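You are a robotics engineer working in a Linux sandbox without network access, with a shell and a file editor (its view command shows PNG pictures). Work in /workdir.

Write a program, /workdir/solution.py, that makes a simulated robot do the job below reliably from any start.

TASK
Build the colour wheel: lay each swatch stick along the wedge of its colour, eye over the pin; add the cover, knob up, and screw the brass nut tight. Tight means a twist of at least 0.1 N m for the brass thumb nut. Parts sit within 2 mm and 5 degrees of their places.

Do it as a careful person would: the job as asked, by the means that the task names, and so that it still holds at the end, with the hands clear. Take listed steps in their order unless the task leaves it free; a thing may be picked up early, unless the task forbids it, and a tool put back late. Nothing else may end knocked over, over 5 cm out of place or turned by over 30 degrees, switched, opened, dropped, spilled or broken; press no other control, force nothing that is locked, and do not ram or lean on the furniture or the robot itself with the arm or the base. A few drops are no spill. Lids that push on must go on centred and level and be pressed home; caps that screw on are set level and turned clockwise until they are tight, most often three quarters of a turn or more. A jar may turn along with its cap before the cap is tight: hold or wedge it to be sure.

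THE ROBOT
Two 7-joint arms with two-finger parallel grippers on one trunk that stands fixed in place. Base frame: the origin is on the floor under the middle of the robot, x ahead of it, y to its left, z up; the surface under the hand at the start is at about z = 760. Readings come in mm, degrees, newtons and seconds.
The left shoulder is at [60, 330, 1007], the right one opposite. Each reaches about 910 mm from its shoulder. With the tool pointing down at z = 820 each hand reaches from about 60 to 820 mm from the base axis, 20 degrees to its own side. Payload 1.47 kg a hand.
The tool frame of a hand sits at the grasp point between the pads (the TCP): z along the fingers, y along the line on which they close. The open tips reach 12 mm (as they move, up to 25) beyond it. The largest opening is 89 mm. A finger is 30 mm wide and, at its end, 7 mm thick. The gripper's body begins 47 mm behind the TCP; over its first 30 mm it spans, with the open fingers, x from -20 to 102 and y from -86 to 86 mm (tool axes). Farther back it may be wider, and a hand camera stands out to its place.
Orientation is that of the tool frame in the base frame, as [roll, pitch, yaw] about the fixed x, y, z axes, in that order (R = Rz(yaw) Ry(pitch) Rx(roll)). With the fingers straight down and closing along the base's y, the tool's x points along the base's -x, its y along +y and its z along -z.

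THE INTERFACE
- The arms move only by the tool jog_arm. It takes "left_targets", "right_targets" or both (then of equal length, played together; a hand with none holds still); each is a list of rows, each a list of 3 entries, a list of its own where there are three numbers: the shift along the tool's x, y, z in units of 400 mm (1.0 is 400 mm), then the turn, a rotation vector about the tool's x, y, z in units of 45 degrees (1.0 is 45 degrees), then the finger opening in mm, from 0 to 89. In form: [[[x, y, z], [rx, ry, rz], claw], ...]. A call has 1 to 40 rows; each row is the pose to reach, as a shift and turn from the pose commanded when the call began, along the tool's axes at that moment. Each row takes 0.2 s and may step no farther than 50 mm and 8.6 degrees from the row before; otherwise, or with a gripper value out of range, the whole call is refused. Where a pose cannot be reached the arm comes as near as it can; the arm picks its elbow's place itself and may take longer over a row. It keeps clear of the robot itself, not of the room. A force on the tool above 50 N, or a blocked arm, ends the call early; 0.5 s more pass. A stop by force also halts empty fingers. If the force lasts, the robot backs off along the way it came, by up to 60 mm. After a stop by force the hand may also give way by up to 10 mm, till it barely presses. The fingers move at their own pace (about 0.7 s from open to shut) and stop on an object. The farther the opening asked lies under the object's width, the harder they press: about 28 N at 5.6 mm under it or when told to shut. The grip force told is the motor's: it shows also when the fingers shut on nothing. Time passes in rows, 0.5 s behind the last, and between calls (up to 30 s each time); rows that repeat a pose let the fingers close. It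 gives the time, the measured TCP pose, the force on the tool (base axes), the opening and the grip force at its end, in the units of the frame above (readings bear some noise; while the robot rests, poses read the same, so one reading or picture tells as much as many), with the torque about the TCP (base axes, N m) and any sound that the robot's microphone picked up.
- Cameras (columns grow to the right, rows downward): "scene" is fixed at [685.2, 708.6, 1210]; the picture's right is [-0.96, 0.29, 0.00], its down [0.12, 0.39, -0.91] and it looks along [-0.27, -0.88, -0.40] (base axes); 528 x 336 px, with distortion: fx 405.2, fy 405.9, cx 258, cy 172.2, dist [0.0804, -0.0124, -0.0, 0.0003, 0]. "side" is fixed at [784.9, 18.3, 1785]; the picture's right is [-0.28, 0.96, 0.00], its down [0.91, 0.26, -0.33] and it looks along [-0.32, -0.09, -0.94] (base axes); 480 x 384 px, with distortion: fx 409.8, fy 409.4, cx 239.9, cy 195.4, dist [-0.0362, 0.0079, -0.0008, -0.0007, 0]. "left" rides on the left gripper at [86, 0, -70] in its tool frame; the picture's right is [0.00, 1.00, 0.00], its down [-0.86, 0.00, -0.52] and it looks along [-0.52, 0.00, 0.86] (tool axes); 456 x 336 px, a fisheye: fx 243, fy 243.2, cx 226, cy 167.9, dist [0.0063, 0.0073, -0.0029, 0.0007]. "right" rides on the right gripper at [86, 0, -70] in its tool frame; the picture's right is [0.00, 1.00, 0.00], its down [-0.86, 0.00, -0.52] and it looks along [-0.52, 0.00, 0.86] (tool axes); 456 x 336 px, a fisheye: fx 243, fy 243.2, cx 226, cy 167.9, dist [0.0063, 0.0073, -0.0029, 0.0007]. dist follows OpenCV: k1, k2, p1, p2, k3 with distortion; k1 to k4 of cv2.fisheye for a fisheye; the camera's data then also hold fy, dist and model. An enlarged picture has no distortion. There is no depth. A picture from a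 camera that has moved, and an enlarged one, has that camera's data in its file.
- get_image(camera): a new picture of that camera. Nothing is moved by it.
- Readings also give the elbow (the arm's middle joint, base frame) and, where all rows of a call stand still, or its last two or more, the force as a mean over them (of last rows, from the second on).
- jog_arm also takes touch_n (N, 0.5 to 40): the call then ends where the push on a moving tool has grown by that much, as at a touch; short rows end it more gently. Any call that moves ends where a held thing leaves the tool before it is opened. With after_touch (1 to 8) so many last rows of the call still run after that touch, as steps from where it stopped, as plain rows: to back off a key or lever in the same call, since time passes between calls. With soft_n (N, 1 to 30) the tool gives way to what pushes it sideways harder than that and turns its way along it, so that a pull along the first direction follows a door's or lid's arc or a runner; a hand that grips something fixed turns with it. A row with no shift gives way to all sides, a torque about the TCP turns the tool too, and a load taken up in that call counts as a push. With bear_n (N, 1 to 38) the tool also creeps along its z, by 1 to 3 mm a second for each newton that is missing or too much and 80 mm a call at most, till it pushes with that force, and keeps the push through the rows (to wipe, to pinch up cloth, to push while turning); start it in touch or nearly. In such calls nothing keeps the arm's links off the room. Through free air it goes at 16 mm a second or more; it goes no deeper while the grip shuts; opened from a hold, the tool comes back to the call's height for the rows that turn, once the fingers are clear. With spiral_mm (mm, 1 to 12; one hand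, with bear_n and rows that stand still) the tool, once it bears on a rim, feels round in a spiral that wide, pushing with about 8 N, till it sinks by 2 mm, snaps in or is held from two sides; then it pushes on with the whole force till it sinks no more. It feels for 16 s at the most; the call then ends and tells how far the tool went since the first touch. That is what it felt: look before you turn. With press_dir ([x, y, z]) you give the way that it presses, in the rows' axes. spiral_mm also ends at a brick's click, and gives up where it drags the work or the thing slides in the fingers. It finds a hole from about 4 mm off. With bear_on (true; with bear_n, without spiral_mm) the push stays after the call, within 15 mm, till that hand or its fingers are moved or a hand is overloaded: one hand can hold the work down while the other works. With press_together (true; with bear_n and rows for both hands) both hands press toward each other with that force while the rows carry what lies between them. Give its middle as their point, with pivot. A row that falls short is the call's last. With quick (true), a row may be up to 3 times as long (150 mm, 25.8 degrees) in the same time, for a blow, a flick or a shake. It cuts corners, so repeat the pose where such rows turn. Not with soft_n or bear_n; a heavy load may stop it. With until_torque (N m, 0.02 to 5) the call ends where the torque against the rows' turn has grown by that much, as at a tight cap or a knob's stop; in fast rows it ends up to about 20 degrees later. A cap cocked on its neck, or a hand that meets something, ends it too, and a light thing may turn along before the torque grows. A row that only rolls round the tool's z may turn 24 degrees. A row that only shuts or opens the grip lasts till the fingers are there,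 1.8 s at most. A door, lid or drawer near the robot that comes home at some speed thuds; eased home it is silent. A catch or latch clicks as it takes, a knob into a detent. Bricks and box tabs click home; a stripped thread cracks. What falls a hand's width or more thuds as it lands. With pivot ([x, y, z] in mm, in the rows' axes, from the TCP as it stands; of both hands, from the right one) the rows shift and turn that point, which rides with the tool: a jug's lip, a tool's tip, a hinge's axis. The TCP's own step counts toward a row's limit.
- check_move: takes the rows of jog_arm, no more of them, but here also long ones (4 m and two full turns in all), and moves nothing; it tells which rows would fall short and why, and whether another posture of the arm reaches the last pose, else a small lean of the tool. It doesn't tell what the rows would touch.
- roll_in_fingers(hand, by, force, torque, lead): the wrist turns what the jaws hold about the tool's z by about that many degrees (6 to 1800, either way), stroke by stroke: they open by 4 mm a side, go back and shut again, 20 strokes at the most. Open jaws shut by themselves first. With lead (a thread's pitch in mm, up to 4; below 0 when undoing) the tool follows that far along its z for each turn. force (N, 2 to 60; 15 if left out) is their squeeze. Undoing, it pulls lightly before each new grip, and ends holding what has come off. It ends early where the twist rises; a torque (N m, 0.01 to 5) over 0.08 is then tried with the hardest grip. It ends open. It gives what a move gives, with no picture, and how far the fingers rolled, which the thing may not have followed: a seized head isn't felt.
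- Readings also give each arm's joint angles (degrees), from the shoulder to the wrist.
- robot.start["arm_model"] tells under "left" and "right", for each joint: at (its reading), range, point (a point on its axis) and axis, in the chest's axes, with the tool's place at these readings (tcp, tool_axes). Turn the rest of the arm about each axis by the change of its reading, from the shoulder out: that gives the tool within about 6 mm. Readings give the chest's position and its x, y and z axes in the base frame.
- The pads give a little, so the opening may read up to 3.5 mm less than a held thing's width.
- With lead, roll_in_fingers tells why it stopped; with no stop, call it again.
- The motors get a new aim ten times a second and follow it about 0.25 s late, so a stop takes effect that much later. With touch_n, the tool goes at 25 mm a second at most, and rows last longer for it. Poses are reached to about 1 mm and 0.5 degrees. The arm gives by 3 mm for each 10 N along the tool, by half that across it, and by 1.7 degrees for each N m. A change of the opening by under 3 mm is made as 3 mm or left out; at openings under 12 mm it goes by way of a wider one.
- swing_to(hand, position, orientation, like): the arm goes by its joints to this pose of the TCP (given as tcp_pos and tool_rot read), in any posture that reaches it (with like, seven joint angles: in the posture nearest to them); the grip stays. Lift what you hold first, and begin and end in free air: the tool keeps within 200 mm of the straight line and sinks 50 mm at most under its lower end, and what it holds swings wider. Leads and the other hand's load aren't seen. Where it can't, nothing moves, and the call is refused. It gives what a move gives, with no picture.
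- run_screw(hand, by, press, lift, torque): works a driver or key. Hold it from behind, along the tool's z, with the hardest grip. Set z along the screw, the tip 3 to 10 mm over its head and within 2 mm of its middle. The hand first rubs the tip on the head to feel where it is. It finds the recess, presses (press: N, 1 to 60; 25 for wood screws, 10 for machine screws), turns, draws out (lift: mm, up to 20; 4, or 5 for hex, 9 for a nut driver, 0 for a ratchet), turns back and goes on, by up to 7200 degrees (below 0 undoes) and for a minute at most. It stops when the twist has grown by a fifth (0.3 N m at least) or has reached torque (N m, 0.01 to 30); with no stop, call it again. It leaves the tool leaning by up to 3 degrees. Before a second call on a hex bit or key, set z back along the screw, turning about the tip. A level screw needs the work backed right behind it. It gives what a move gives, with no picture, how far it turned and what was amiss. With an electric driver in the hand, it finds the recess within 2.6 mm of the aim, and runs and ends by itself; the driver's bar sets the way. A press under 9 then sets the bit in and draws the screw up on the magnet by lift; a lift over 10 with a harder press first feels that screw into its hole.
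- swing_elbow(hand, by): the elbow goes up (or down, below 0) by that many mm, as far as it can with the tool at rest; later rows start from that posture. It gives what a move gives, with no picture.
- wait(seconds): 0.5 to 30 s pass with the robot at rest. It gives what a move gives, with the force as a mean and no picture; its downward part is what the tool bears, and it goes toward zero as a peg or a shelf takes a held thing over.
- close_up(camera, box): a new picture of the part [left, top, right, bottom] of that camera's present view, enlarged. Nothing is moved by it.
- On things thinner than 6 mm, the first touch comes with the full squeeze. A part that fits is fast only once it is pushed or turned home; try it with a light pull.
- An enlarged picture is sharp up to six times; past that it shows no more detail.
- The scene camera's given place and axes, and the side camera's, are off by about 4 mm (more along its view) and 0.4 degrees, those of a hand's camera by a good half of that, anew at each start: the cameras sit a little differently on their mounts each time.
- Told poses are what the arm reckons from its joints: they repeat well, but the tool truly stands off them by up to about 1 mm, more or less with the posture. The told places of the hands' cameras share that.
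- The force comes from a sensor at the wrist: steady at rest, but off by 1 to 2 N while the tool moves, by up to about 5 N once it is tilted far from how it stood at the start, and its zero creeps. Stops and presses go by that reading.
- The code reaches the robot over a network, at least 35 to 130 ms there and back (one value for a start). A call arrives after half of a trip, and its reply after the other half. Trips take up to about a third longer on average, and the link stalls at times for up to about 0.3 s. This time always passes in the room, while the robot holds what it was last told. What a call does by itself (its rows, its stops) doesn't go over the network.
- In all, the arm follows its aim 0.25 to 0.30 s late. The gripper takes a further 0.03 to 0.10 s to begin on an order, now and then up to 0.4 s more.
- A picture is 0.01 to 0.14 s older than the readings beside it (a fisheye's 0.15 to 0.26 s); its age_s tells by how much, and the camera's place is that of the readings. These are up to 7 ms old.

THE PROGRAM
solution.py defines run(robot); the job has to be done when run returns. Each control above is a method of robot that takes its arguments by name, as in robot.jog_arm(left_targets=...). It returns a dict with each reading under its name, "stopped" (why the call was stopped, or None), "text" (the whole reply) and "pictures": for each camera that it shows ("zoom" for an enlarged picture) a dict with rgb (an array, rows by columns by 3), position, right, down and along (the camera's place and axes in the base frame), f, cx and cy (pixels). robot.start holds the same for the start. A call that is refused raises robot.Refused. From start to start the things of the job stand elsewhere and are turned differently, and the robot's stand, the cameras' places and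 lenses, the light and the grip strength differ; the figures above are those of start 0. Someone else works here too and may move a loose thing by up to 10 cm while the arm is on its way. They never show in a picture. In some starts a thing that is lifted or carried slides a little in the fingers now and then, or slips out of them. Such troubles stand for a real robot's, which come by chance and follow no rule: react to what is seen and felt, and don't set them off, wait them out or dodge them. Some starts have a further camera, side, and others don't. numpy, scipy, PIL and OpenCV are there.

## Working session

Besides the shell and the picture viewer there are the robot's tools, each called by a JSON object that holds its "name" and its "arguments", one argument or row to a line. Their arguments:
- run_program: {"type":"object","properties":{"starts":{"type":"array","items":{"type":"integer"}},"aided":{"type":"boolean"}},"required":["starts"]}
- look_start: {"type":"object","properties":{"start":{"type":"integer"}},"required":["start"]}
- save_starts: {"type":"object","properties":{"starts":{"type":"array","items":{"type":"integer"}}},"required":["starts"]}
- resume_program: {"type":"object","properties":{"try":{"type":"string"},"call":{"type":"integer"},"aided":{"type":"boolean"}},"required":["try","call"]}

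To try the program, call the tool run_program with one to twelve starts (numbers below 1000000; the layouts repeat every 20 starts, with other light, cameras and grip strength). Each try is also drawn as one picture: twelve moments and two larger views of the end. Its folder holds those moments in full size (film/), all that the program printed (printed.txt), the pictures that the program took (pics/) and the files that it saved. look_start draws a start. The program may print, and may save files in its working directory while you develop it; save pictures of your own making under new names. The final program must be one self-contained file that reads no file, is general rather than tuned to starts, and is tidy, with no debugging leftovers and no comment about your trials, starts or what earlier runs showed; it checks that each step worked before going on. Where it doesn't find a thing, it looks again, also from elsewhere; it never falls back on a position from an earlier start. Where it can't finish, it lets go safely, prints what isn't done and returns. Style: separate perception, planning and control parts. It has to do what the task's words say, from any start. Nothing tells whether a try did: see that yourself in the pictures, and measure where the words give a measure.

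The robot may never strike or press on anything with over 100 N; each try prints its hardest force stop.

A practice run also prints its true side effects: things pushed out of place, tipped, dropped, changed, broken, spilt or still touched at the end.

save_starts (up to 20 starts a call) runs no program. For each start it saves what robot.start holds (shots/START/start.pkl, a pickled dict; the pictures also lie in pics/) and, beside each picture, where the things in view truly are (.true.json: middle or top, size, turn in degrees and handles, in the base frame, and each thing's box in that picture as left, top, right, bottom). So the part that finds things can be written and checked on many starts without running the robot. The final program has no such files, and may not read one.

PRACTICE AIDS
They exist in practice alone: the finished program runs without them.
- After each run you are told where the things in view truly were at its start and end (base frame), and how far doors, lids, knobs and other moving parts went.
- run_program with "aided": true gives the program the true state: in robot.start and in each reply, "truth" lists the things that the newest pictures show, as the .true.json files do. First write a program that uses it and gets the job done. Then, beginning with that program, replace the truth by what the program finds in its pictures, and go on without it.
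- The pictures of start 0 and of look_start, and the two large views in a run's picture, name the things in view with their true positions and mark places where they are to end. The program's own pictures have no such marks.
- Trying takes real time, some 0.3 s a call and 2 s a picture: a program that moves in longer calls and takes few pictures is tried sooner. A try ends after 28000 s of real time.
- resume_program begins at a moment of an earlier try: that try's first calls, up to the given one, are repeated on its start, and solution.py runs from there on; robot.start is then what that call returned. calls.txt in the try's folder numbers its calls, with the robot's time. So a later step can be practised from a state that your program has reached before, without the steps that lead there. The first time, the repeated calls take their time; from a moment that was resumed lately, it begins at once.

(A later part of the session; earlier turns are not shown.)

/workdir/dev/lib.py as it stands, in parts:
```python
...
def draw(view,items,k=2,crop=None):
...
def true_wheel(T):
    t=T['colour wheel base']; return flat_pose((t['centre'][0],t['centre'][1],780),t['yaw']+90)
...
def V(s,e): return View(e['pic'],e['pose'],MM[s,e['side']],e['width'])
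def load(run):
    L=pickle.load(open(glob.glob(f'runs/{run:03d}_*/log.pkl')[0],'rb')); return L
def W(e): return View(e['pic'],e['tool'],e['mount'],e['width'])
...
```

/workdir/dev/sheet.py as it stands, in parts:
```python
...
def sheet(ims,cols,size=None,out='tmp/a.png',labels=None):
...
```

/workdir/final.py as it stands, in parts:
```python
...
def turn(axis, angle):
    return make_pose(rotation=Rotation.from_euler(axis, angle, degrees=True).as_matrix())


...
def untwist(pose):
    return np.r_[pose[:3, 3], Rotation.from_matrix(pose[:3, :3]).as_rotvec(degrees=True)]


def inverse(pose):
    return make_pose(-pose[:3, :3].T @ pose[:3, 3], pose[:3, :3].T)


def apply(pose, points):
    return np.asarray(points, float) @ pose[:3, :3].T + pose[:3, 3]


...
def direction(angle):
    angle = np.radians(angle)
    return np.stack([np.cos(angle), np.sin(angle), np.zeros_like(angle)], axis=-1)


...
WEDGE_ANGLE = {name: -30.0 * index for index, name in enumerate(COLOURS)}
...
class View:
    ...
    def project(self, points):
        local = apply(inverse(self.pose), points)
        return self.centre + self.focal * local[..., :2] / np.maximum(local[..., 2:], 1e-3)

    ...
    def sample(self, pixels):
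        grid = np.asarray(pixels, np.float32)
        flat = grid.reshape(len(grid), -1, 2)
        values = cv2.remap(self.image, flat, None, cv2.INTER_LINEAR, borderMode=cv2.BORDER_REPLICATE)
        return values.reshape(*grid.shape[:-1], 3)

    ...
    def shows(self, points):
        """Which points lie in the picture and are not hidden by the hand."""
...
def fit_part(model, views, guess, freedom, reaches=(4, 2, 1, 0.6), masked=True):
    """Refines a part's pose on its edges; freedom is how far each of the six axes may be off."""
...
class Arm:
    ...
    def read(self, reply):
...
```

{"name": "run_program", "arguments": {
  "starts": [0,2,3,4,5,6],
  "aided": true
}}

```text
start 0: the program ran to its end; ended at 1221 s after 619 calls; force stops 0; side effects: none; picture: runs/016_start0/film.png
truly, at the start (base frame, mm): colour wheel base middle [538.0, -111.0, 787.0], turned 164.0 degrees; red swatch stick middle [544.0, -444.0, 778.0], turned 172.0 degrees; orange swatch stick middle [600.0, 147.0, 778.0], turned 174.0 degrees; yellow swatch stick middle [560.0, -325.0, 778.0], turned 172.0 degrees; green swatch stick middle [593.0, 67.0, 778.0], turned 174.0 degrees; teal swatch stick middle [533.0, -523.0, 778.0], turned 172.0 degrees; blue swatch stick middle [608.0, 226.0, 778.0], turned 174.0 degrees; purple swatch stick middle [549.0, -404.0, 778.0], turned 172.0 degrees; pink swatch stick middle [589.0, 27.0, 778.0], turned 174.0 degrees; white swatch stick middle [604.0, 186.0, 778.0], turned 174.0 degrees; grey swatch stick middle [538.0, -483.0, 778.0], turned 172.0 degrees; black swatch stick middle [596.0, 107.0, 778.0], turned 174.0 degrees; brown swatch stick middle [555.0, -365.0, 778.0], turned 172.0 degrees; round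 hub cover middle [703.0, -22.0, 775.0], turned -38.0 degrees; brass thumb nut middle [632.0, -272.0, 767.0], turned 170.0 degrees; right colour wheel parts board middle [575.0, -428.0, 768.0], turned -98.0 degrees
truly, at the end (base frame, mm): colour wheel base middle [538.0, -112.0, 787.0], turned 164.0 degrees; red swatch stick middle [522.0, -167.0, 782.0], turned -106.0 degrees; orange swatch stick middle [497.0, -152.0, 782.0], turned -137.0 degrees; yellow swatch stick middle [483.0, -126.0, 782.0], turned -166.0 degrees; green swatch stick middle [483.0, -96.0, 782.0], turned 164.0 degrees; teal swatch stick middle [499.0, -71.0, 782.0], turned 134.0 degrees; blue swatch stick middle [525.0, -57.0, 782.0], turned 104.0 degrees; purple swatch stick middle [554.0, -57.0, 782.0], turned 74.0 degrees; pink swatch stick middle [579.0, -72.0, 782.0], turned 44.0 degrees; white swatch stick middle [594.0, -98.0, 782.0], turned 14.0 degrees; grey swatch stick middle [594.0, -128.0, 782.0], turned -16.0 degrees; black swatch stick middle [578.0, -153.0, 782.0], turned -46.0 degrees; brown swatch stick middle [552.0, -168.0, 782.0], turned -76.0 degrees; round hub cover middle [538.0, -112.0, 793.0], turned -39.0 degrees; brass thumb nut middle [632.0, -272.0, 767.0], turned 170.0 degrees; right colour wheel parts board middle [575.0, -428.0, 768.0], turned -98.0 degrees
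truly, parts that move: sanding bit turns from 0 (shut) to 360 (open) degrees: -0 at the start, -0 to -0 on the way, -0 at the end; electric nail file switch turns from -12 (shut) to 12 (open) degrees: -12 at the start, -12 to -12 on the way, -12 at the end
Setback: the nut is not in sight
Setback: the nut is not in sight
Setback: the nut is not in sight
Setback: the nut is not in sight
Setback: the nut is not in sight
Not done: the nut is not tight.

start 2: the program ran to its end; ended at 549 s after 299 calls; force stops 0; side effects: none; picture: runs/016_start2/film.png
truly, at the start (base frame, mm): colour wheel base middle [625.0, -205.0, 787.0], turned 129.0 degrees; red swatch stick middle [538.0, -466.0, 778.0], turned -178.0 degrees; orange swatch stick middle [540.0, 75.0, 778.0], turned -177.0 degrees; yellow swatch stick middle [533.0, -346.0, 778.0], turned -178.0 degrees; green swatch stick middle [545.0, -5.0, 778.0], turned -177.0 degrees; teal swatch stick middle [541.0, -546.0, 778.0], turned -178.0 degrees; blue swatch stick middle [536.0, 155.0, 778.0], turned -177.0 degrees; purple swatch stick middle [536.0, -426.0, 778.0], turned -178.0 degrees; pink swatch stick middle [547.0, -45.0, 778.0], turned -177.0 degrees; white swatch stick middle [538.0, 115.0, 778.0], turned -177.0 degrees; grey swatch stick middle [539.0, -506.0, 778.0], turned -178.0 degrees; black swatch stick middle [543.0, 35.0, 778.0], turned -177.0 degrees; brown swatch stick middle [534.0, -386.0, 778.0], turned -178.0 degrees; round hub cover middle [655.0, 151.0, 777.0], turned -142.0 degrees; brass thumb nut middle [638.0, -459.0, 774.0], turned -100.0 degrees; left colour wheel parts board middle [571.0, 56.0, 768.0], turned -87.0 degrees
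truly, at the end (base frame, mm): colour wheel base middle [626.0, -206.0, 787.0], turned 136.0 degrees; red swatch stick middle [586.0, -247.0, 782.0], turned -134.0 degrees; orange swatch stick middle [571.0, -222.0, 782.0], turned -164.0 degrees; yellow swatch stick middle [570.0, -192.0, 782.0], turned 166.0 degrees; green swatch stick middle [585.0, -166.0, 782.0], turned 136.0 degrees; teal swatch stick middle [610.0, -150.0, 782.0], turned 106.0 degrees; blue swatch stick middle [639.0, -150.0, 782.0], turned 76.0 degrees; purple swatch stick middle [666.0, -164.0, 782.0], turned 46.0 degrees; pink swatch stick middle [681.0, -190.0, 782.0], turned 16.0 degrees; white swatch stick middle [681.0, -219.0, 782.0], turned -14.0 degrees; grey swatch stick middle [667.0, -246.0, 782.0], turned -44.0 degrees; black swatch stick middle [642.0, -261.0, 782.0], turned -74.0 degrees; brown swatch stick middle [612.0, -262.0, 782.0], turned -104.0 degrees; round hub cover middle [626.0, -206.0, 793.0], turned 174.0 degrees; brass thumb nut middle [626.0, -206.0, 812.0], turned -109.0 degrees; clean-up brush middle [792.0, -294.0, 764.0], turned 58.0 degrees
truly, parts that move: electric nail file switch turns from -12 (shut) to 12 (open) degrees: -12 at the start, -12 to -12 on the way, -12 at the end; sanding bit turns from 0 (shut) to 360 (open) degrees: -0 at the start, -0 to -0 on the way, -0 at the end
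Setback: the right arm was stopped: out of reach
Setback: the right arm was stopped: out of reach
Setback: the right arm was stopped: out of reach
Setback: the right arm was stopped: out of reach
Setback: the right arm was stopped: out of reach
Traceback (most recent call last):
  File "solution.py", line 1523, in run
    try: _run(_Robot(robot))
         ~~~~^^^^^^^^^^^^^^^
  File "solution.py", line 1447, in run
    job.stand_clear()
    ~~~~~~~~~~~~~~~^^
  File "solution.py", line 1077, in stand_clear
    self.park(self.arm)
    ~~~~~~~~~^^^^^^^^^^
  File "solution.py", line 1062, in park
    arm.travel(parking_pose(arm.side), height=900)
    ~~~~~~~~~~^^^^^^^^^^^^^^^^^^^^^^^^^^^^^^^^^^^^
  File "solution.py", line 954, in travel
    self.go(*route(self.side, self.pose, target, height), **options)
    ~~~~~~~^^^^^^^^^^^^^^^^^^^^^^^^^^^^^^^^^^^^^^^^^^^^^^^^^^^^^^^^^
  File "solution.py", line 951, in go
    raise Setback(f"the {self.side} arm was stopped: {stopped}")
<run_path>.Setback: the right arm was stopped: out of reach

start 3: the program ran to its end; ended at 1013 s after 565 calls; force stops 0; side effects: none; picture: runs/016_start3/film.png
truly, at the start (base frame, mm): colour wheel base middle [706.0, -100.0, 787.0], turned -42.0 degrees; red swatch stick middle [684.0, -389.0, 778.0], turned 177.0 degrees; orange swatch stick middle [668.0, 214.0, 778.0], turned -170.0 degrees; yellow swatch stick middle [689.0, -269.0, 778.0], turned 177.0 degrees; green swatch stick middle [682.0, 135.0, 778.0], turned -170.0 degrees; teal swatch stick middle [680.0, -469.0, 778.0], turned 177.0 degrees; blue swatch stick middle [654.0, 293.0, 778.0], turned -170.0 degrees; purple swatch stick middle [685.0, -349.0, 778.0], turned 177.0 degrees; pink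 swatch stick middle [689.0, 96.0, 778.0], turned -170.0 degrees; white swatch stick middle [661.0, 254.0, 778.0], turned -170.0 degrees; grey swatch stick middle [682.0, -429.0, 778.0], turned 177.0 degrees; black swatch stick middle [675.0, 175.0, 778.0], turned -170.0 degrees; brown swatch stick middle [687.0, -309.0, 778.0], turned 177.0 degrees; round hub cover middle [763.0, 261.0, 777.0], turned -26.0 degrees; brass thumb nut middle [753.0, -496.0, 774.0], turned -22.0 degrees
truly, at the end (base frame, mm): colour wheel base middle [702.0, -99.0, 787.0], turned -50.0 degrees; red swatch stick middle [746.0, -62.0, 782.0], turned 41.0 degrees; orange swatch stick middle [758.0, -89.0, 782.0], turned 11.0 degrees; yellow swatch stick middle [756.0, -119.0, 782.0], turned -20.0 degrees; green swatch stick middle [739.0, -143.0, 782.0], turned -49.0 degrees; teal swatch stick middle [712.0, -156.0, 782.0], turned -79.0 degrees; blue swatch stick middle [683.0, -153.0, 782.0], turned -109.0 degrees; purple swatch stick middle [658.0, -136.0, 782.0], turned -139.0 degrees; pink swatch stick middle [646.0, -109.0, 782.0], turned -169.0 degrees; white swatch stick middle [648.0, -80.0, 782.0], turned 161.0 degrees; grey swatch stick middle [665.0, -55.0, 782.0], turned 131.0 degrees; black swatch stick middle [692.0, -43.0, 782.0], turned 101.0 degrees; brown swatch stick middle [722.0, -45.0, 782.0], turned 71.0 degrees; round hub cover middle [703.0, -99.0, 793.0], turned -65.0 degrees; brass thumb nut middle [702.0, -99.0, 809.0], turned -78.0 degrees
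truly, parts that move: sanding bit turns from 0 (shut) to 360 (open) degrees: -0 at the start, -0 to -0 on the way, -0 at the end
Setback: the nut does not come tight

start 4: the program ran to its end; ended at 699 s after 349 calls; force stops 0; side effects: none; picture: runs/016_start4/film.png
truly, at the start (base frame, mm): colour wheel base middle [694.0, -220.0, 787.0], turned 54.0 degrees; red swatch stick middle [696.0, -493.0, 778.0], turned 175.0 degrees; orange swatch stick middle [733.0, 113.0, 778.0], turned 171.0 degrees; yellow swatch stick middle [707.0, -373.0, 778.0], turned 175.0 degrees; green swatch stick middle [721.0, 34.0, 778.0], turned 171.0 degrees; teal swatch stick middle [689.0, -573.0, 778.0], turned 175.0 degrees; blue swatch stick middle [745.0, 192.0, 778.0], turned 171.0 degrees; purple swatch stick middle [700.0, -453.0, 778.0], turned 175.0 degrees; pink swatch stick middle [715.0, -6.0, 778.0], turned 171.0 degrees; white swatch stick middle [739.0, 152.0, 778.0], turned 171.0 degrees; grey swatch stick middle [693.0, -533.0, 778.0], turned 175.0 degrees; black swatch stick middle [727.0, 73.0, 778.0], turned 171.0 degrees; brown swatch stick middle [704.0, -413.0, 778.0], turned 175.0 degrees; round hub cover middle [807.0, -40.0, 777.0], turned -107.0 degrees; brass thumb nut middle [828.0, -356.0, 772.0], turned -176.0 degrees
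truly, at the end (base frame, mm): colour wheel base middle [694.0, -224.0, 787.0], turned 49.0 degrees; red swatch stick middle [651.0, -187.0, 782.0], turned 139.0 degrees; orange swatch stick middle [675.0, -171.0, 782.0], turned 110.0 degrees; yellow swatch stick middle [705.0, -168.0, 782.0], turned 79.0 degrees; green swatch stick middle [731.0, -181.0, 782.0], turned 49.0 degrees; teal swatch stick middle [748.0, -205.0, 782.0], turned 19.0 degrees; blue swatch stick middle [751.0, -235.0, 782.0], turned -11.0 degrees; purple swatch stick middle [737.0, -262.0, 782.0], turned -41.0 degrees; pink swatch stick middle [713.0, -278.0, 782.0], turned -71.0 degrees; white swatch stick middle [684.0, -281.0, 782.0], turned -100.0 degrees; grey swatch stick middle [657.0, -268.0, 782.0], turned -130.0 degrees; black swatch stick middle [640.0, -244.0, 782.0], turned -161.0 degrees; brown swatch stick middle [638.0, -214.0, 782.0], turned 170.0 degrees; round hub cover middle [694.0, -224.0, 793.0], turned -118.0 degrees; brass thumb nut middle [694.0, -224.0, 812.0], turned 148.0 degrees; right colour wheel parts board middle [727.0, -476.0, 768.0], turned -95.0 degrees
truly, parts that move: electric nail file switch turns from -12 (shut) to 12 (open) degrees: -12 at the start, -12 to -12 on the way, -12 at the end
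Setback: the right arm was stopped: stopped in row 4 (right hand): the held thing left the tool; the commanded pose is now the measured one
Setback: the stick is not in the fingers
Setback: the right arm was stopped: out of reach
Setback: the right arm was stopped: out of reach
Setback: the right arm was stopped: out of reach
Traceback (most recent call last):
  File "solution.py", line 1523, in run
    try: _run(_Robot(robot))
         ~~~~^^^^^^^^^^^^^^^
  File "solution.py", line 1447, in run
    job.stand_clear()
    ~~~~~~~~~~~~~~~^^
  File "solution.py", line 1077, in stand_clear
    self.park(self.arm)
    ~~~~~~~~~^^^^^^^^^^
  File "solution.py", line 1062, in park
    arm.travel(parking_pose(arm.side), height=900)
    ~~~~~~~~~~^^^^^^^^^^^^^^^^^^^^^^^^^^^^^^^^^^^^
  File "solution.py", line 954, in travel
    self.go(*route(self.side, self.pose, target, height), **options)
    ~~~~~~~^^^^^^^^^^^^^^^^^^^^^^^^^^^^^^^^^^^^^^^^^^^^^^^^^^^^^^^^^
  File "solution.py", line 951, in go
    raise Setback(f"the {self.side} arm was stopped: {stopped}")
<run_path>.Setback: the right arm was stopped: out of reach

start 5: the program ran to its end; ended at 687 s after 370 calls; force stops 0; side effects: none; picture: runs/016_start5/film.png
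truly, at the start (base frame, mm): colour wheel base middle [656.0, -78.0, 787.0], turned -33.0 degrees; red swatch stick middle [635.0, -372.0, 778.0], turned -173.0 degrees; orange swatch stick middle [584.0, 191.0, 778.0], turned 179.0 degrees; yellow swatch stick middle [621.0, -253.0, 778.0], turned -173.0 degrees; green swatch stick middle [582.0, 111.0, 778.0], turned 179.0 degrees; teal swatch stick middle [644.0, -451.0, 778.0], turned -173.0 degrees; blue swatch stick middle [586.0, 271.0, 778.0], turned 179.0 degrees; purple swatch stick middle [630.0, -332.0, 778.0], turned -173.0 degrees; pink swatch stick middle [581.0, 71.0, 778.0], turned 179.0 degrees; white swatch stick middle [585.0, 231.0, 778.0], turned 179.0 degrees; grey swatch stick middle [639.0, -412.0, 778.0], turned -173.0 degrees; black swatch stick middle [583.0, 151.0, 778.0], turned 179.0 degrees; brown swatch stick middle [626.0, -292.0, 778.0], turned -173.0 degrees; round hub cover middle [707.0, 180.0, 776.0], turned -35.0 degrees; brass thumb nut middle [629.0, -501.0, 767.0], turned 88.0 degrees; right colour wheel parts board middle [662.0, -349.0, 768.0], turned -83.0 degrees
truly, at the end (base frame, mm): colour wheel base middle [656.0, -77.0, 787.0], turned -42.0 degrees; red swatch stick middle [694.0, -34.0, 782.0], turned 48.0 degrees; orange swatch stick middle [710.0, -59.0, 782.0], turned 18.0 degrees; yellow swatch stick middle [712.0, -89.0, 782.0], turned -12.0 degrees; green swatch stick middle [699.0, -115.0, 782.0], turned -42.0 degrees; teal swatch stick middle [674.0, -132.0, 782.0], turned -72.0 degrees; blue swatch stick middle [644.0, -133.0, 782.0], turned -102.0 degrees; purple swatch stick middle [618.0, -119.0, 782.0], turned -132.0 degrees; pink swatch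 stick middle [602.0, -94.0, 782.0], turned -162.0 degrees; white swatch stick middle [600.0, -65.0, 782.0], turned 168.0 degrees; grey swatch stick middle [613.0, -38.0, 782.0], turned 138.0 degrees; black swatch stick middle [638.0, -22.0, 782.0], turned 108.0 degrees; brown swatch stick middle [668.0, -21.0, 782.0], turned 78.0 degrees; round hub cover middle [656.0, -77.0, 793.0], turned -65.0 degrees; brass thumb nut middle [580.0, -533.0, 767.0], turned 88.0 degrees; right colour wheel parts board middle [662.0, -349.0, 768.0], turned -83.0 degrees
truly, parts that move: sanding bit turns from 0 (shut) to 360 (open) degrees: -0 at the start, -0 to -0 on the way, -0 at the end; right table drawer slides from 0 (shut) to 300 (open) mm: 0 at the start, 0 to 0 on the way, 0 at the end
Setback: the wheel is not where it was
Setback: the wheel is not where it was
Setback: the nut is not where it was
Setback: the wheel is not where it was
Setback: the wheel is not where it was
Not done: the nut is not tight.

start 6: the program ran to its end; ended at 603 s after 336 calls; force stops 0; side effects: none; picture: runs/016_start6/film.png
truly, at the start (base frame, mm): colour wheel base middle [669.0, -221.0, 787.0], turned 123.0 degrees; red swatch stick middle [600.0, -507.0, 778.0], turned -175.0 degrees; orange swatch stick middle [636.0, 86.0, 778.0], turned 176.0 degrees; yellow swatch stick middle [590.0, -387.0, 778.0], turned -175.0 degrees; green swatch stick middle [630.0, 7.0, 778.0], turned 176.0 degrees; teal swatch stick middle [608.0, -586.0, 778.0], turned -175.0 degrees; blue swatch stick middle [641.0, 166.0, 778.0], turned 176.0 degrees; purple swatch stick middle [597.0, -467.0, 778.0], turned -175.0 degrees; pink swatch stick middle [627.0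, -33.0, 778.0], turned 176.0 degrees; white swatch stick middle [638.0, 126.0, 778.0], turned 176.0 degrees; grey swatch stick middle [604.0, -547.0, 778.0], turned -175.0 degrees; black swatch stick middle [633.0, 47.0, 778.0], turned 176.0 degrees; brown swatch stick middle [593.0, -427.0, 778.0], turned -175.0 degrees; round hub cover middle [738.0, -75.0, 776.0], turned 105.0 degrees; brass thumb nut middle [696.0, -502.0, 774.0], turned 145.0 degrees; left colour wheel parts board middle [663.0, 64.0, 768.0], turned -94.0 degrees
truly, at the end (base frame, mm): colour wheel base middle [670.0, -221.0, 787.0], turned 124.0 degrees; red swatch stick middle [622.0, -254.0, 782.0], turned -146.0 degrees; orange swatch stick middle [612.0, -226.0, 782.0], turned -176.0 degrees; yellow swatch stick middle [618.0, -196.0, 782.0], turned 155.0 degrees; green swatch stick middle [638.0, -174.0, 782.0], turned 124.0 degrees; teal swatch stick middle [665.0, -164.0, 782.0], turned 94.0 degrees; blue swatch stick middle [695.0, -170.0, 782.0], turned 64.0 degrees; purple swatch stick middle [717.0, -189.0, 782.0], turned 34.0 degrees; pink swatch stick middle [727.0, -217.0, 782.0], turned 4.0 degrees; white swatch stick middle [721.0, -246.0, 782.0], turned -26.0 degrees; grey swatch stick middle [702.0, -268.0, 782.0], turned -56.0 degrees; black swatch stick middle [674.0, -279.0, 782.0], turned -86.0 degrees; brown swatch stick middle [645.0, -273.0, 782.0], turned -116.0 degrees; round hub cover middle [670.0, -221.0, 793.0], turned 100.0 degrees; brass thumb nut middle [670.0, -221.0, 812.0], turned 177.0 degrees; clean-up brush middle [842.0, -294.0, 764.0], turned 58.0 degrees
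truly, parts that move: electric nail file switch turns from -12 (shut) to 12 (open) degrees: -12 at the start, -12 to -12 on the way, -12 at the end
Setback: the wheel is not where it was
Setback: the right arm was stopped: out of reach
Setback: the right arm was stopped: out of reach
Setback: the right arm was stopped: out of reach
Setback: the right arm was stopped: out of reach
Traceback (most recent call last):
  File "solution.py", line 1523, in run
    try: _run(_Robot(robot))
         ~~~~^^^^^^^^^^^^^^^
  File "solution.py", line 1447, in run
    job.stand_clear()
    ~~~~~~~~~~~~~~~^^
  File "solution.py", line 1077, in stand_clear
    self.park(self.arm)
    ~~~~~~~~~^^^^^^^^^^
  File "solution.py", line 1062, in park
    arm.travel(parking_pose(arm.side), height=900)
    ~~~~~~~~~~^^^^^^^^^^^^^^^^^^^^^^^^^^^^^^^^^^^^
  File "solution.py", line 954, in travel
    self.go(*route(self.side, self.pose, target, height), **options)
    ~~~~~~~^^^^^^^^^^^^^^^^^^^^^^^^^^^^^^^^^^^^^^^^^^^^^^^^^^^^^^^^^
  File "solution.py", line 951, in go
    raise Setback(f"the {self.side} arm was stopped: {stopped}")
<run_path>.Setback: the right arm was stopped: out of reach
```

```bash
cd /workdir && tail -qn1 runs/016_*/trace.txt; cat > dev/sum.sh <<'E'
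#!/bin/bash
# brief trace: odd events with some context
for d in runs/$1_start${2:-*}; do echo "== $d"; grep -E -B${3:-0} 'SETBACK in (lay_stick|add_|screw|move_wheel|survey|bring|inspect)|stopped|fall short|out of reach|twist |trace error|truth odd|rolled' $d/trace.txt | cut -c1-${4:-230} | awk '!s[$0]++' | head -${5:-30}; done
E
chmod +x dev/sum.sh; dev/sum.sh 016 '[2346]'
```

```text
END real 872.31 cpu 175.86
END real 531.84 cpu 64.12
END real 993.78 cpu 68.62
END real 623.52 cpu 112.46
END real 569.11 cpu 99.67
END real 545.61 cpu 71.49
== runs/016_start2
   truth odd {'base': ([625.0, -205.0, 787.0], 129.0, 0), 'cover': ([655.0, 151.0, 777.0], -142.0, 14), 'nut': ([638.0, -459.0, 774.0], -100.0, 0)}
--
   #44 jog_arm stopped in row 5 (right hand): the force on the tool changed by as much as was asked; the commanded pose now lies on the row's line, as far along as the tool got
   #261 jog_arm stopped in row 4 (right hand): the force on the tool changed by as much as was asked; the commanded pose now lies on the row's line, as far along as the tool got
   #269 roll_in_fingers fingers rolled: 1080.0 | strokes: 7
     twist 30 0.02 F [ 0.5  0.6 -0.7] ([626.0, -206.0, 812.0], -109.0, 0) ([626.0, -206.0, 787.0], 136.0, 0)
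   #288 jog_arm right hand out of reach, approached as far as the arm can: row 3 (row 3: joint 7 at its end (1 is at the shoulder); short by 1.0 mm and 10.0 degrees)
   SETBACK in screw_nut the right arm was stopped: out of reach
   #289 jog_arm right hand out of reach, approached as far as the arm can: row 1 (row 1: joint 7 at its end (1 is at the shoulder); short by 10.0 mm and 0.0 degrees)
   #290 jog_arm right hand out of reach, approached as far as the arm can: row 2 (row 2: joint 7 at its end (1 is at the shoulder); short by 5.0 mm and 7.0 degrees)
   SETBACK in survey the right arm was stopped: out of reach
   #292 jog_arm right hand out of reach, approached as far as the arm can: row 2 (row 2: joint 7 at its end (1 is at the shoulder); short by 5.0 mm and 7.0 degrees)
   #294 jog_arm right hand out of reach, approached as far as the arm can: row 2 (row 2: joint 7 at its end (1 is at the shoulder); short by 5.0 mm and 7.0 degrees)
   #296 jog_arm right hand out of reach, approached as far as the arm can: row 2 (row 2: joint 7 at its end (1 is at the shoulder); short by 5.0 mm and 7.0 degrees)
   #299 jog_arm right hand out of reach, approached as far as the arm can: row 1 (row 1: joint 7 at its end (1 is at the shoulder); short by 11.0 mm and 0.0 degrees)
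    raise Setback(f"the {self.side} arm was stopped: {stopped}")
<run_path>.Setback: the right arm was stopped: out of reach
== runs/016_start3
   truth odd {'base': ([706.0, -100.0, 787.0], -42.0, 0), 'cover': ([763.0, 261.0, 777.0], -26.0, 0), 'nut': ([753.0, -496.0, 774.0], -22.0, 0)}
--
   #276 jog_arm stopped in row 5 (right hand): the force on the tool changed by as much as was asked; the commanded pose now lies on the row's line, as far along as the tool got
   #284 roll_in_fingers fingers rolled: 1030.0 | strokes: 7
     twist 30 0.01 F [-0.6  0.7 -0.4] ([704.0, -100.0, 812.0], 31.0, 0) ([704.0, -100.0, 787.0], -46.0, 0)
   #307 roll_in_fingers fingers rolled: 1030.0 | strokes: 7
     twist 30 0.01 F [-0.1  0.5 -0.3] ([703.0, -100.0, 809.0], 54.0, 0) ([703.0, -100.0, 787.0], -46.0, 0)
     twist 6 -0.01 F [ 0.   0.9 -0.5] ([703.0, -100.0, 809.0], 48.0, 0) ([703.0, -100.0, 787.0], -46.0, 0)
   #336 roll_in_fingers fingers rolled: 86.0 | strokes: 3 | stopped: the twist at the wrist rose to the torque asked for
     twist 30 0.14 F [-0.1  0.8 -0.4] ([703.0, -100.0, 809.0], -61.0, 0) ([703.0, -100.0, 787.0], -46.0, 0)
     twist 6 0.1 F [-0.4  0.8 -0.1] ([703.0, -100.0, 809.0], -62.0, 0) ([703.0, -100.0, 787.0], -46.0, 0)
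     twist 30 0.11 F [-0.2  0.7 -0.4] ([703.0, -100.0, 809.0], -64.0, 0) ([703.0, -100.0, 787.0], -47.0, 0)
     twist 6 0.1 F [-0.2  1.1 -0.5] ([703.0, -100.0, 809.0], -64.0, 0) ([703.0, -100.0, 787.0], -47.0, 0)
     twist 30 0.13 F [-0.3  0.5 -0.4] ([703.0, -100.0, 809.0], -66.0, 0) ([703.0, -100.0, 787.0], -47.0, 0)
     twist 6 0.13 F [-0.2  0.6 -0.2] ([703.0, -100.0, 809.0], -66.0, 0) ([703.0, -100.0, 787.0], -47.0, 0)
     twist 30 0.14 F [ 0.1  0.4 -0.2] ([703.0, -100.0, 809.0], -68.0, 0) ([703.0, -100.0, 787.0], -47.0, 0)
     twist 6 0.09 F [-0.1  0.4 -0.2] ([703.0, -100.0, 809.0], -68.0, 0) ([703.0, -100.0, 787.0], -47.0, 0)
     twist 30 0.12 F [-0.3  0.4 -0.4] ([702.0, -100.0, 809.0], -71.0, 0) ([702.0, -100.0, 787.0], -48.0, 0)
     twist 6 0.13 F [-0.2  0.5 -0.2] ([702.0, -99.0, 809.0], -72.0, 0) ([702.0, -99.0, 787.0], -49.0, 0)
     twist 30 0.13 F [-0.2  0.2 -0.2] ([702.0, -99.0, 809.0], -74.0, 0) ([702.0, -99.0, 787.0], -49.0, 0)
   SETBACK in screw_nut the nut does not come tight
   truth odd {'base': ([702.0, -99.0, 787.0], -49.0, 0), 'cover': ([703.0, -100.0, 793.0], -63.0, 0), 'nut': ([702.0, -99.0, 809.0], -74.0, 0)}
     twist 6 0.1 F [ 0.   0.3 -0.4] ([702.0, -99.0, 809.0], -74.0, 0) ([702.0, -99.0, 787.0], -49.0, 0)
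     twist 30 0.14 F [ 0.2  0.5 -0.4] ([702.0, -99.0, 809.0], -76.0, 0) ([702.0, -99.0, 787.0], -49.0, 0)
     twist 6 0.05 F [ 0.1  0.5 -0.4] ([702.0, -99.0, 809.0], -76.0, 0) ([702.0, -99.0, 787.0], -49.0, 0)
     twist 30 0.15 F [ 0.   0.2 -0.2] ([702.0, -99.0, 809.0], -78.0, 0) ([702.0, -99.0, 787.0], -50.0, 0)
== runs/016_start4
   truth odd {'base': ([694.0, -220.0, 787.0], 54.0, 0), 'cover': ([807.0, -40.0, 777.0], -107.0, 0), 'nut': ([828.0, -356.0, 772.0], -176.0, 29)}
--
   #29 jog_arm stopped in row 5 (right hand): the force on the tool changed by as much as was asked; the commanded pose now lies on the row's line, as far along as the tool got
   #116 jog_arm stopped in row 4 (right hand): the held thing left the tool; the commanded pose is now the measured one
   SETBACK in take the right arm was stopped: stopped in row 4 (right hand): the held thing left the tool; the commanded pose is now the measured one
   SETBACK in lay_stick the right arm was stopped: stopped in row 4 (right hand): the held thing left the tool; the commanded pose is now the measured one
   truth odd {'base': ([694.0, -221.0, 787.0], -143.0, 0), 'teal': ([676.0, -570.0, 779.0], 175.0, 13), 'cover': ([807.0, -40.0, 777.0], -107.0, 0), 'nut': ([828.0, -356.0, 772.0], -176.0, 29)}
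   SETBACK in lay_stick the stick is not in the fingers
   #162 jog_arm stopped in row 5 (right hand): the force on the tool changed by as much as was asked; the commanded pose now lies on the row's line, as far along as the tool got
   #315 jog_arm stopped in row 4 (right hand): the force on the tool changed by as much as was asked; the commanded pose now lies on the row's line, as far along as the tool got
   #323 roll_in_fingers fingers rolled: 1070.0 | strokes: 7
     twist 30 0.0 F [-0.1  0.  -0.7] ([694.0, -224.0, 812.0], 148.0, 0) ([694.0, -224.0, 787.0], 49.0, 0)
   #342 jog_arm right hand out of reach, approached as far as the arm can: row 3 (row 3: joint 7 at its end (1 is at the shoulder); short by 1.0 mm and 8.0 degrees)
   SETBACK in screw_nut the right arm was stopped: out of reach
   #343 jog_arm right hand out of reach, approached as far as the arm can: row 1 (row 1: joint 7 at its end (1 is at the shoulder); short by 23.0 mm and 0.0 degrees)
   #344 jog_arm right hand out of reach, approached as far as the arm can: row 2 (row 2: joint 7 at its end (1 is at the shoulder); short by 6.0 mm and 7.0 degrees)
   SETBACK in survey the right arm was stopped: out of reach
   #345 jog_arm right hand out of reach, approached as far as the arm can: row 1 (row 1: joint 7 at its end (1 is at the shoulder); short by 10.0 mm and 0.0 degrees)
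   #346 jog_arm right hand out of reach, approached as far as the arm can: row 2 (row 2: joint 7 at its end (1 is at the shoulder); short by 5.0 mm and 7.0 degrees)
   #349 jog_arm right hand out of reach, approached as far as the arm can: row 1 (row 1: joint 7 at its end (1 is at the shoulder); short by 27.0 mm and 0.0 degrees)
    raise Setback(f"the {self.side} arm was stopped: {stopped}")
<run_path>.Setback: the right arm was stopped: out of reach
== runs/016_start6
   truth odd {'base': ([669.0, -221.0, 787.0], 123.0, 0), 'cover': ([738.0, -75.0, 776.0], 105.0, 12), 'nut': ([696.0, -502.0, 774.0], 145.0, 0)}
--
   #104 jog_arm stopped in row 5 (right hand): the force on the tool changed by as much as was asked; the commanded pose now lies on the row's line, as far along as the tool got
   SETBACK in add_cover the wheel is not where it was
   truth odd {'base': ([670.0, -222.0, 787.0], 124.0, 0), 'cover': ([737.0, -75.0, 776.0], 106.0, 12), 'nut': ([696.0, -502.0, 774.0], 145.0, 0)}
   #300 jog_arm stopped in row 4 (right hand): the force on the tool changed by as much as was asked; the commanded pose now lies on the row's line, as far along as the tool got
   #308 roll_in_fingers fingers rolled: 1080.0 | strokes: 7
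     twist 30 0.0 F [ 0.2  0.1 -0.2] ([670.0, -221.0, 812.0], 177.0, 0) ([670.0, -221.0, 787.0], 124.0, 0)
   #327 jog_arm right hand out of reach, approached as far as the arm can: row 2 (row 2: joint 7 at its end (1 is at the shoulder); short by 0.0 mm and 7.0 degrees)
   SETBACK in screw_nut the right arm was stopped: out of reach
   #328 jog_arm right hand out of reach, approached as far as the arm can: row 1 (row 1: joint 7 at its end (1 is at the shoulder); short by 19.0 mm and 0.0 degrees)
   #329 jog_arm right hand out of reach, approached as far as the arm can: row 2 (row 2: joint 7 at its end (1 is at the shoulder); short by 6.0 mm and 7.0 degrees)
   SETBACK in survey the right arm was stopped: out of reach
   #330 jog_arm right hand out of reach, approached as far as the arm can: row 1 (row 1: joint 7 at its end (1 is at the shoulder); short by 6.0 mm and 0.0 degrees)
   #331 jog_arm right hand out of reach, approached as far as the arm can: row 2 (row 2: joint 7 at its end (1 is at the shoulder); short by 5.0 mm and 7.0 degrees)
   #333 jog_arm right hand out of reach, approached as far as the arm can: row 2 (row 2: joint 7 at its end (1 is at the shoulder); short by 5.0 mm and 8.0 degrees)
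   #336 jog_arm right hand out of reach, approached as far as the arm can: row 1 (row 1: joint 7 at its end (1 is at the shoulder); short by 20.0 mm and 0.0 degrees)
    raise Setback(f"the {self.side} arm was stopped: {stopped}")
<run_path>.Setback: the right arm was stopped: out of reach
```

```bash
cd /workdir && sed -i "s|def load(run):|def load(run,start='*'):|; s|glob.glob(f'runs/{run:03d}_\*/log.pkl')|glob.glob(f'runs/{run:03d}_start{start}/log.pkl')|" dev/lib.py; grep -A14 'add_nut' runs/016_start0/trace.txt | head -16 | cut -c1-150; grep -B4 'SETBACK' runs/016_start5/trace.txt | cut -c1-150 | head -40;  grep -B4 'SETBACK in add_cover' runs/016_start6/trace.txt | cut -c1-150; grep -B8 'SETBACK in lay_stick the stick is not' runs/016_start4/trace.txt | cut -c1-150
```

```text
#254 add_nut 
     v83 nut sup 0.8 96 [ 632.47 -272.44  759.8 ] yaw 135.06 tilt 0.59
     v84 nut NONE
     v85 nut NONE
     v86 nut NONE
     v87 nut NONE
#265 survey False
     v89 wheel sup 0.75 286 [ 539.26 -111.92  779.64] yaw -106.09 tilt 0.0
     v90 wheel sup 0.76 286 [ 537.94 -112.16  779.63] yaw -106.03 tilt 0.0
   truth odd {'base': ([538.0, -112.0, 787.0], 164.0, 0), 'cover': ([538.0, -112.0, 793.0], -39.0, 0), 'nut': ([632.0, -272.0, 767.0], 170.0, 0)}
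     v92 nut sup 0.82 96 [ 632.28 -272.73  761.06] yaw -135.03 tilt 0.69
     v93 nut NONE
     v94 nut NONE
     v95 nut NONE
     v96 nut NONE
--
     lower left 0.54 F [ 0.1 -0.3  0.5]
     grip 25.5 F [ 0.2 -0.3  0.5]
     v86 wheel NONE
     v86 wheel NONE
   SETBACK in add_nut the wheel is not where it was
--
     lower left -1.09 F [ 0.3 -0.3  0.5]
     grip 25.8 F [ 0.1 -0.2  0.2]
     v94 wheel NONE
     v94 wheel NONE
   SETBACK in add_nut the wheel is not where it was
--
#307 add_nut 
     v99 nut sup 0.77 108 [ 628.99 -504.15  763.45] yaw 89.72 tilt 4.67
     v100 nut sup 0.78 96 [ 629.77 -502.02  761.25] yaw 0.0 tilt 0.66
     v99 nut sup 0.74 192 [ 629.64 -502.3   759.57] yaw 0.0 tilt 0.47
   SETBACK in add_nut the nut is not where it was
--
     lower left 0.07 F [ 0.2 -0.3  0.4]
     grip 25.5 F [ 0.3 -0.5  0.5]
     v109 wheel NONE
     v109 wheel NONE
   SETBACK in add_nut the wheel is not where it was
--
     lower left -0.35 F [ 0.2 -0.4  0.2]
     grip 25.5 F [ 0.4 -0.2  0.4]
     v117 wheel NONE
     v117 wheel NONE
   SETBACK in add_nut the wheel is not where it was
     lower left -0.21 F [ 0.2 -0.1  0.1]
     grip 27.5 F [0.5 0.  2.4]
     v79 wheel NONE
     v79 wheel NONE
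   SETBACK in add_cover the wheel is not where it was
   truth odd {'base': ([694.0, -221.0, 787.0], -143.0, 0), 'teal': ([676.0, -570.0, 779.0], 175.0, 13), 'cover': ([807.0, -40.0, 777.0], -107.0, 0), '
#131 lay_stick teal right cost 1
     v41 stick sup 0.65 106 [ 709.21 -572.8   777.45] yaw 174.72 tilt 2.3
     v41 stick sup 0.66 106 [ 708.12 -572.67  781.1 ] yaw 174.83 tilt 0.26
#133 take stick lean 15 tip [55.6 -0.  -1.7]
     lower left -0.36 F [ 0.1  0.4 -0.5]
     grip 0.0 F [ 0.   0.3 -0.5]
   SETBACK in take the stick is not in the fingers
   SETBACK in lay_stick the stick is not in the fingers
```

```bash
cd /workdir && python - <<'E'
exec(open('dev/lib.py').read())
ims=[];lab=[]
for s,idx in ((0,(83,84,93)),(5,(86,94)),(6,(79,)),(4,(41,)),(3,(-1,)),(2,(-1,))):
    L=load(16,s)
    for i in idx: ims.append(L[i]['pic']['rgb']); lab.append(f'{s}:v{i}')
sheet(ims,3,460,labels=lab)
E
```

```text
(no output)
```

View /workdir/tmp/a.png

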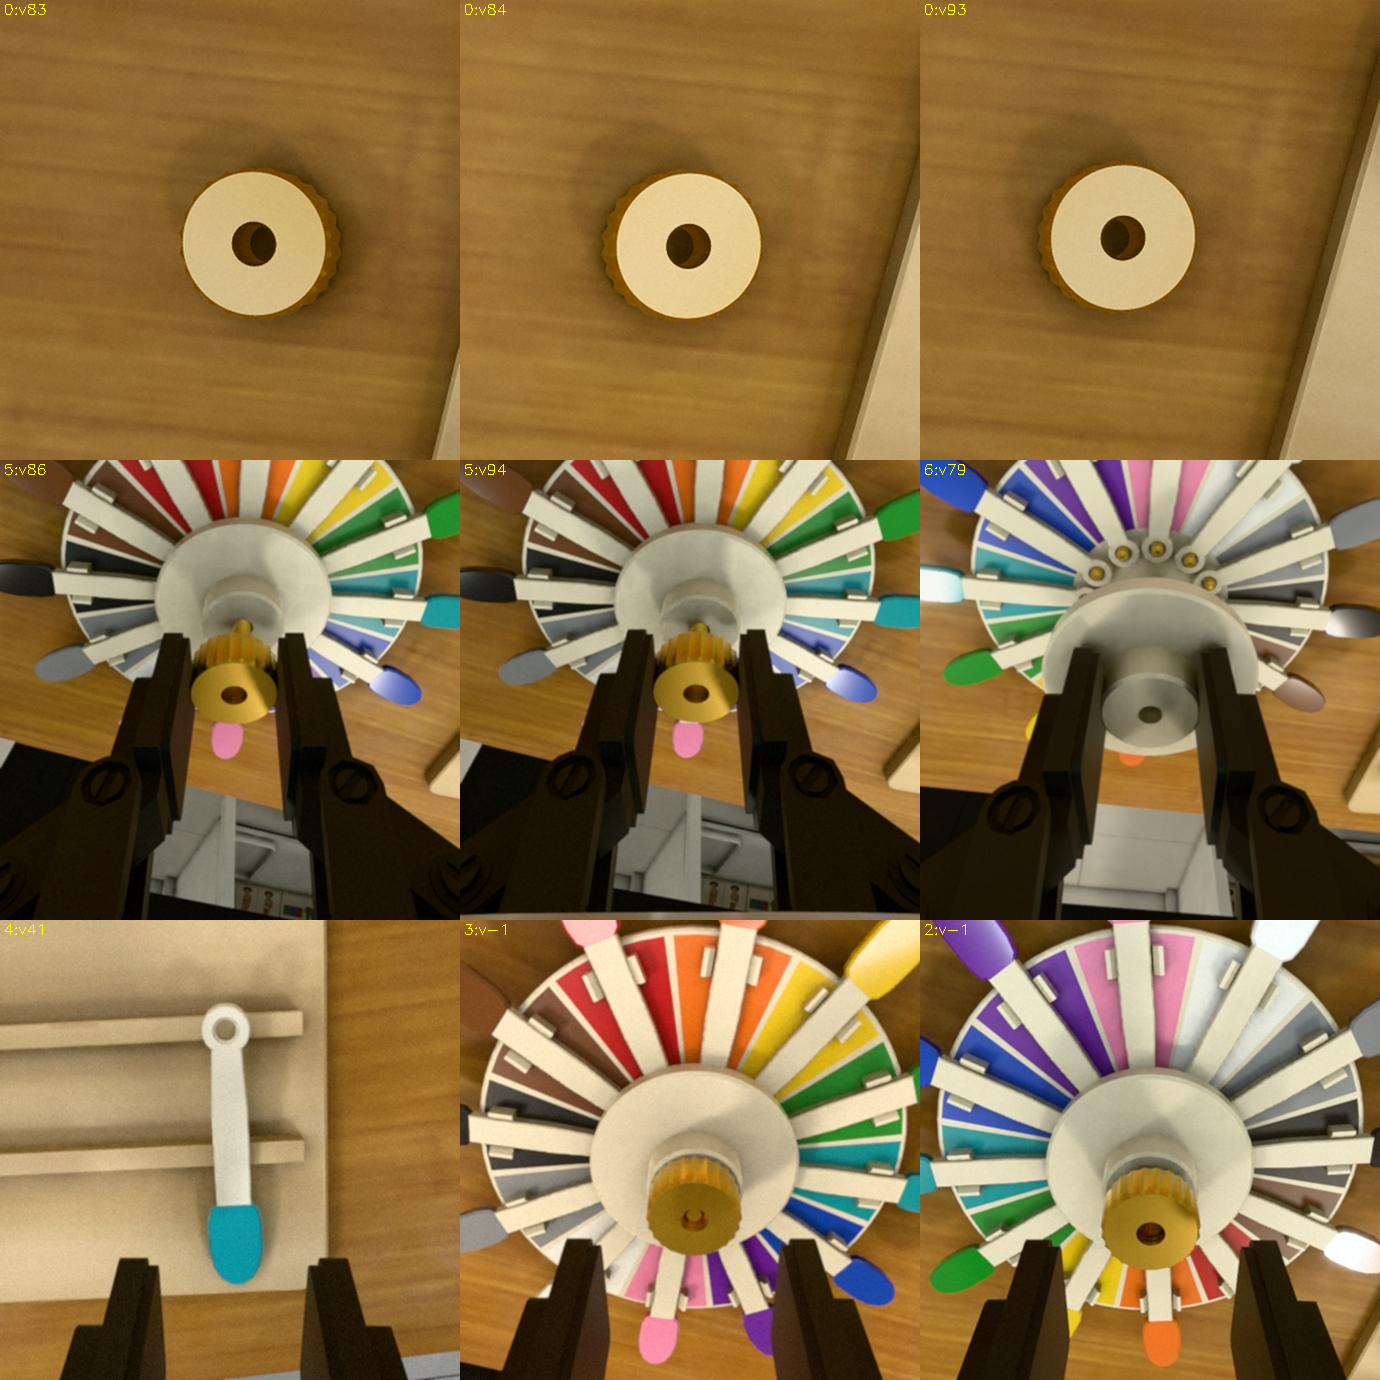

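```bash
cd /workdir && cat > dev/t14.py <<'E'
exec(open('dev/lib.py').read())
for s,i in ((5,86),(5,94),(6,79)):
    L=load(16,s); v=W(L[i]); g=true_wheel(L[i]['truth'])
    for reaches in ((8,5,3),(4,3,2),(2,1,0.6)):
        r=fit_part(wheel_edges,[v],g,(6,6,1,0.01,0.01,5),reaches=reaches); print(s,i,reaches,untwist(inverse(g)@r.pose),r.support,r.count)
    f=fit_part(wheel_edges,[v],g,(3,3,3,.5,.5,2),reaches=(2,1,.6,.6)); print('  fine',untwist(inverse(g)@f.pose),f.support)
    spots=[radius*direction(side) for radius in (40,46,52) for side in (-10.5,10.5)]
    for n,a in WEDGE_ANGLE.items():
        p=apply(f.pose@turn('z',a),spots); p=p[v.shows(p)]
        if len(p)>=2: print('    ',n,len(p),np.median(v.sample(v.project(p)),axis=0),end='')
    print()
L=load(14)
def crop(i,pose,u,r): 
    return draw(W(L[i]),[],k=3,crop=(apply(pose,(u,0,0)),r))
ims=[crop(25,L[25]['fits'][-1][1],56,20),crop(41,L[41]['fits'][-1][1],56,20),crop(32,L[32]['fits'][-1][1],56,20)]
ims+=[L[i]['pic']['rgb'] for i in (19,46,44)]
sheet(ims,3,460)
E
python dev/t14.py
```

```text
5 86 (8, 5, 3) [ 1.32 -0.95  0.96  0.   -0.   -0.04] 0.7020372107241697 226
5 86 (4, 3, 2) [ 1.31 -0.94  0.94  0.   -0.   -0.04] 0.7065459150326666 226
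5 86 (2, 1, 0.6) [ 1.29 -0.93  0.91  0.   -0.   -0.04] 0.7085766999071051 226
  fine [ 1.32 -0.95  0.98  0.08 -0.05 -0.08] 0.711706617117077
     red 5 [136.94  20.31  18.88]     orange 4 [189.77  93.25  19.31]     yellow 6 [217.12 185.25  39.78]     green 6 [ 71.19 134.81  71.46]     teal 6 [ 99.7  157.87 155.45]     blue 5 [130.38 140.19 192.95]     purple 3 [98.   74.66  7.  ]     pink 6 [158.05 123.28  33.32]     white 2 [44.68 29.48  3.12]     grey 5 [92.83 96.17 91.56]     black 6 [24.73 24.52 20.47]     brown 6 [80.98 50.63 23.8 ]
5 94 (8, 5, 3) [ 0.75 -0.95  0.77  0.   -0.   -0.03] 0.7109978063514183 225
5 94 (4, 3, 2) [ 0.73 -0.94  0.74  0.   -0.   -0.02] 0.7157380657569526 225
5 94 (2, 1, 0.6) [ 0.72 -0.93  0.72  0.   -0.   -0.02] 0.7135634231411156 225
  fine [ 0.75 -0.95  0.78  0.08 -0.04 -0.05] 0.7173214351369586
     red 6 [139.42  19.62  19.46]     orange 5 [190.43  94.65  20.26]     yellow 6 [220.22 188.3   40.07]     green 6 [ 75.99 135.86  75.17]     teal 6 [105.52 161.17 157.16]     blue 3 [132.   140.79 191.91]     purple 3 [104.9   80.09   7.1 ]     pink 6 [161.82 126.    35.08]     white 2 [22.97 11.73  0.12]     grey 5 [106.56 107.94 102.81]     black 6 [25.68 25.61 21.26]     brown 6 [82.08 51.74 26.43]
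6 79 (8, 5, 3) [-1.05 -0.11  0.09  0.    0.    0.07] 0.6747920206155186 226
6 79 (4, 3, 2) [-1.05 -0.11  0.09  0.    0.    0.07] 0.6761928382875055 226
6 79 (2, 1, 0.6) [-1.06 -0.12  0.08  0.    0.    0.06] 0.672261913287946 227
  fine [-1.06 -0.12  0.08  0.05  0.11  0.06] 0.673998997491213
     red 3 [106.86 104.98  84.8 ]     orange 6 [117.17 112.31  91.33]     yellow 2 [39.76 34.3  11.84]     green 5 [ 73.56 150.67  70.11]     teal 6 [ 68.53 151.07 147.26]     blue 6 [ 58.91  80.4  158.93]     purple 6 [102.22  51.24 140.8 ]     pink 6 [216.37 130.03 156.44]     white 6 [212.66 212.61 197.55]     grey 6 [127.82 128.35 122.69]     black 6 [95.56 89.27 80.56]     brown 3 [190.16 180.83 147.43]
```

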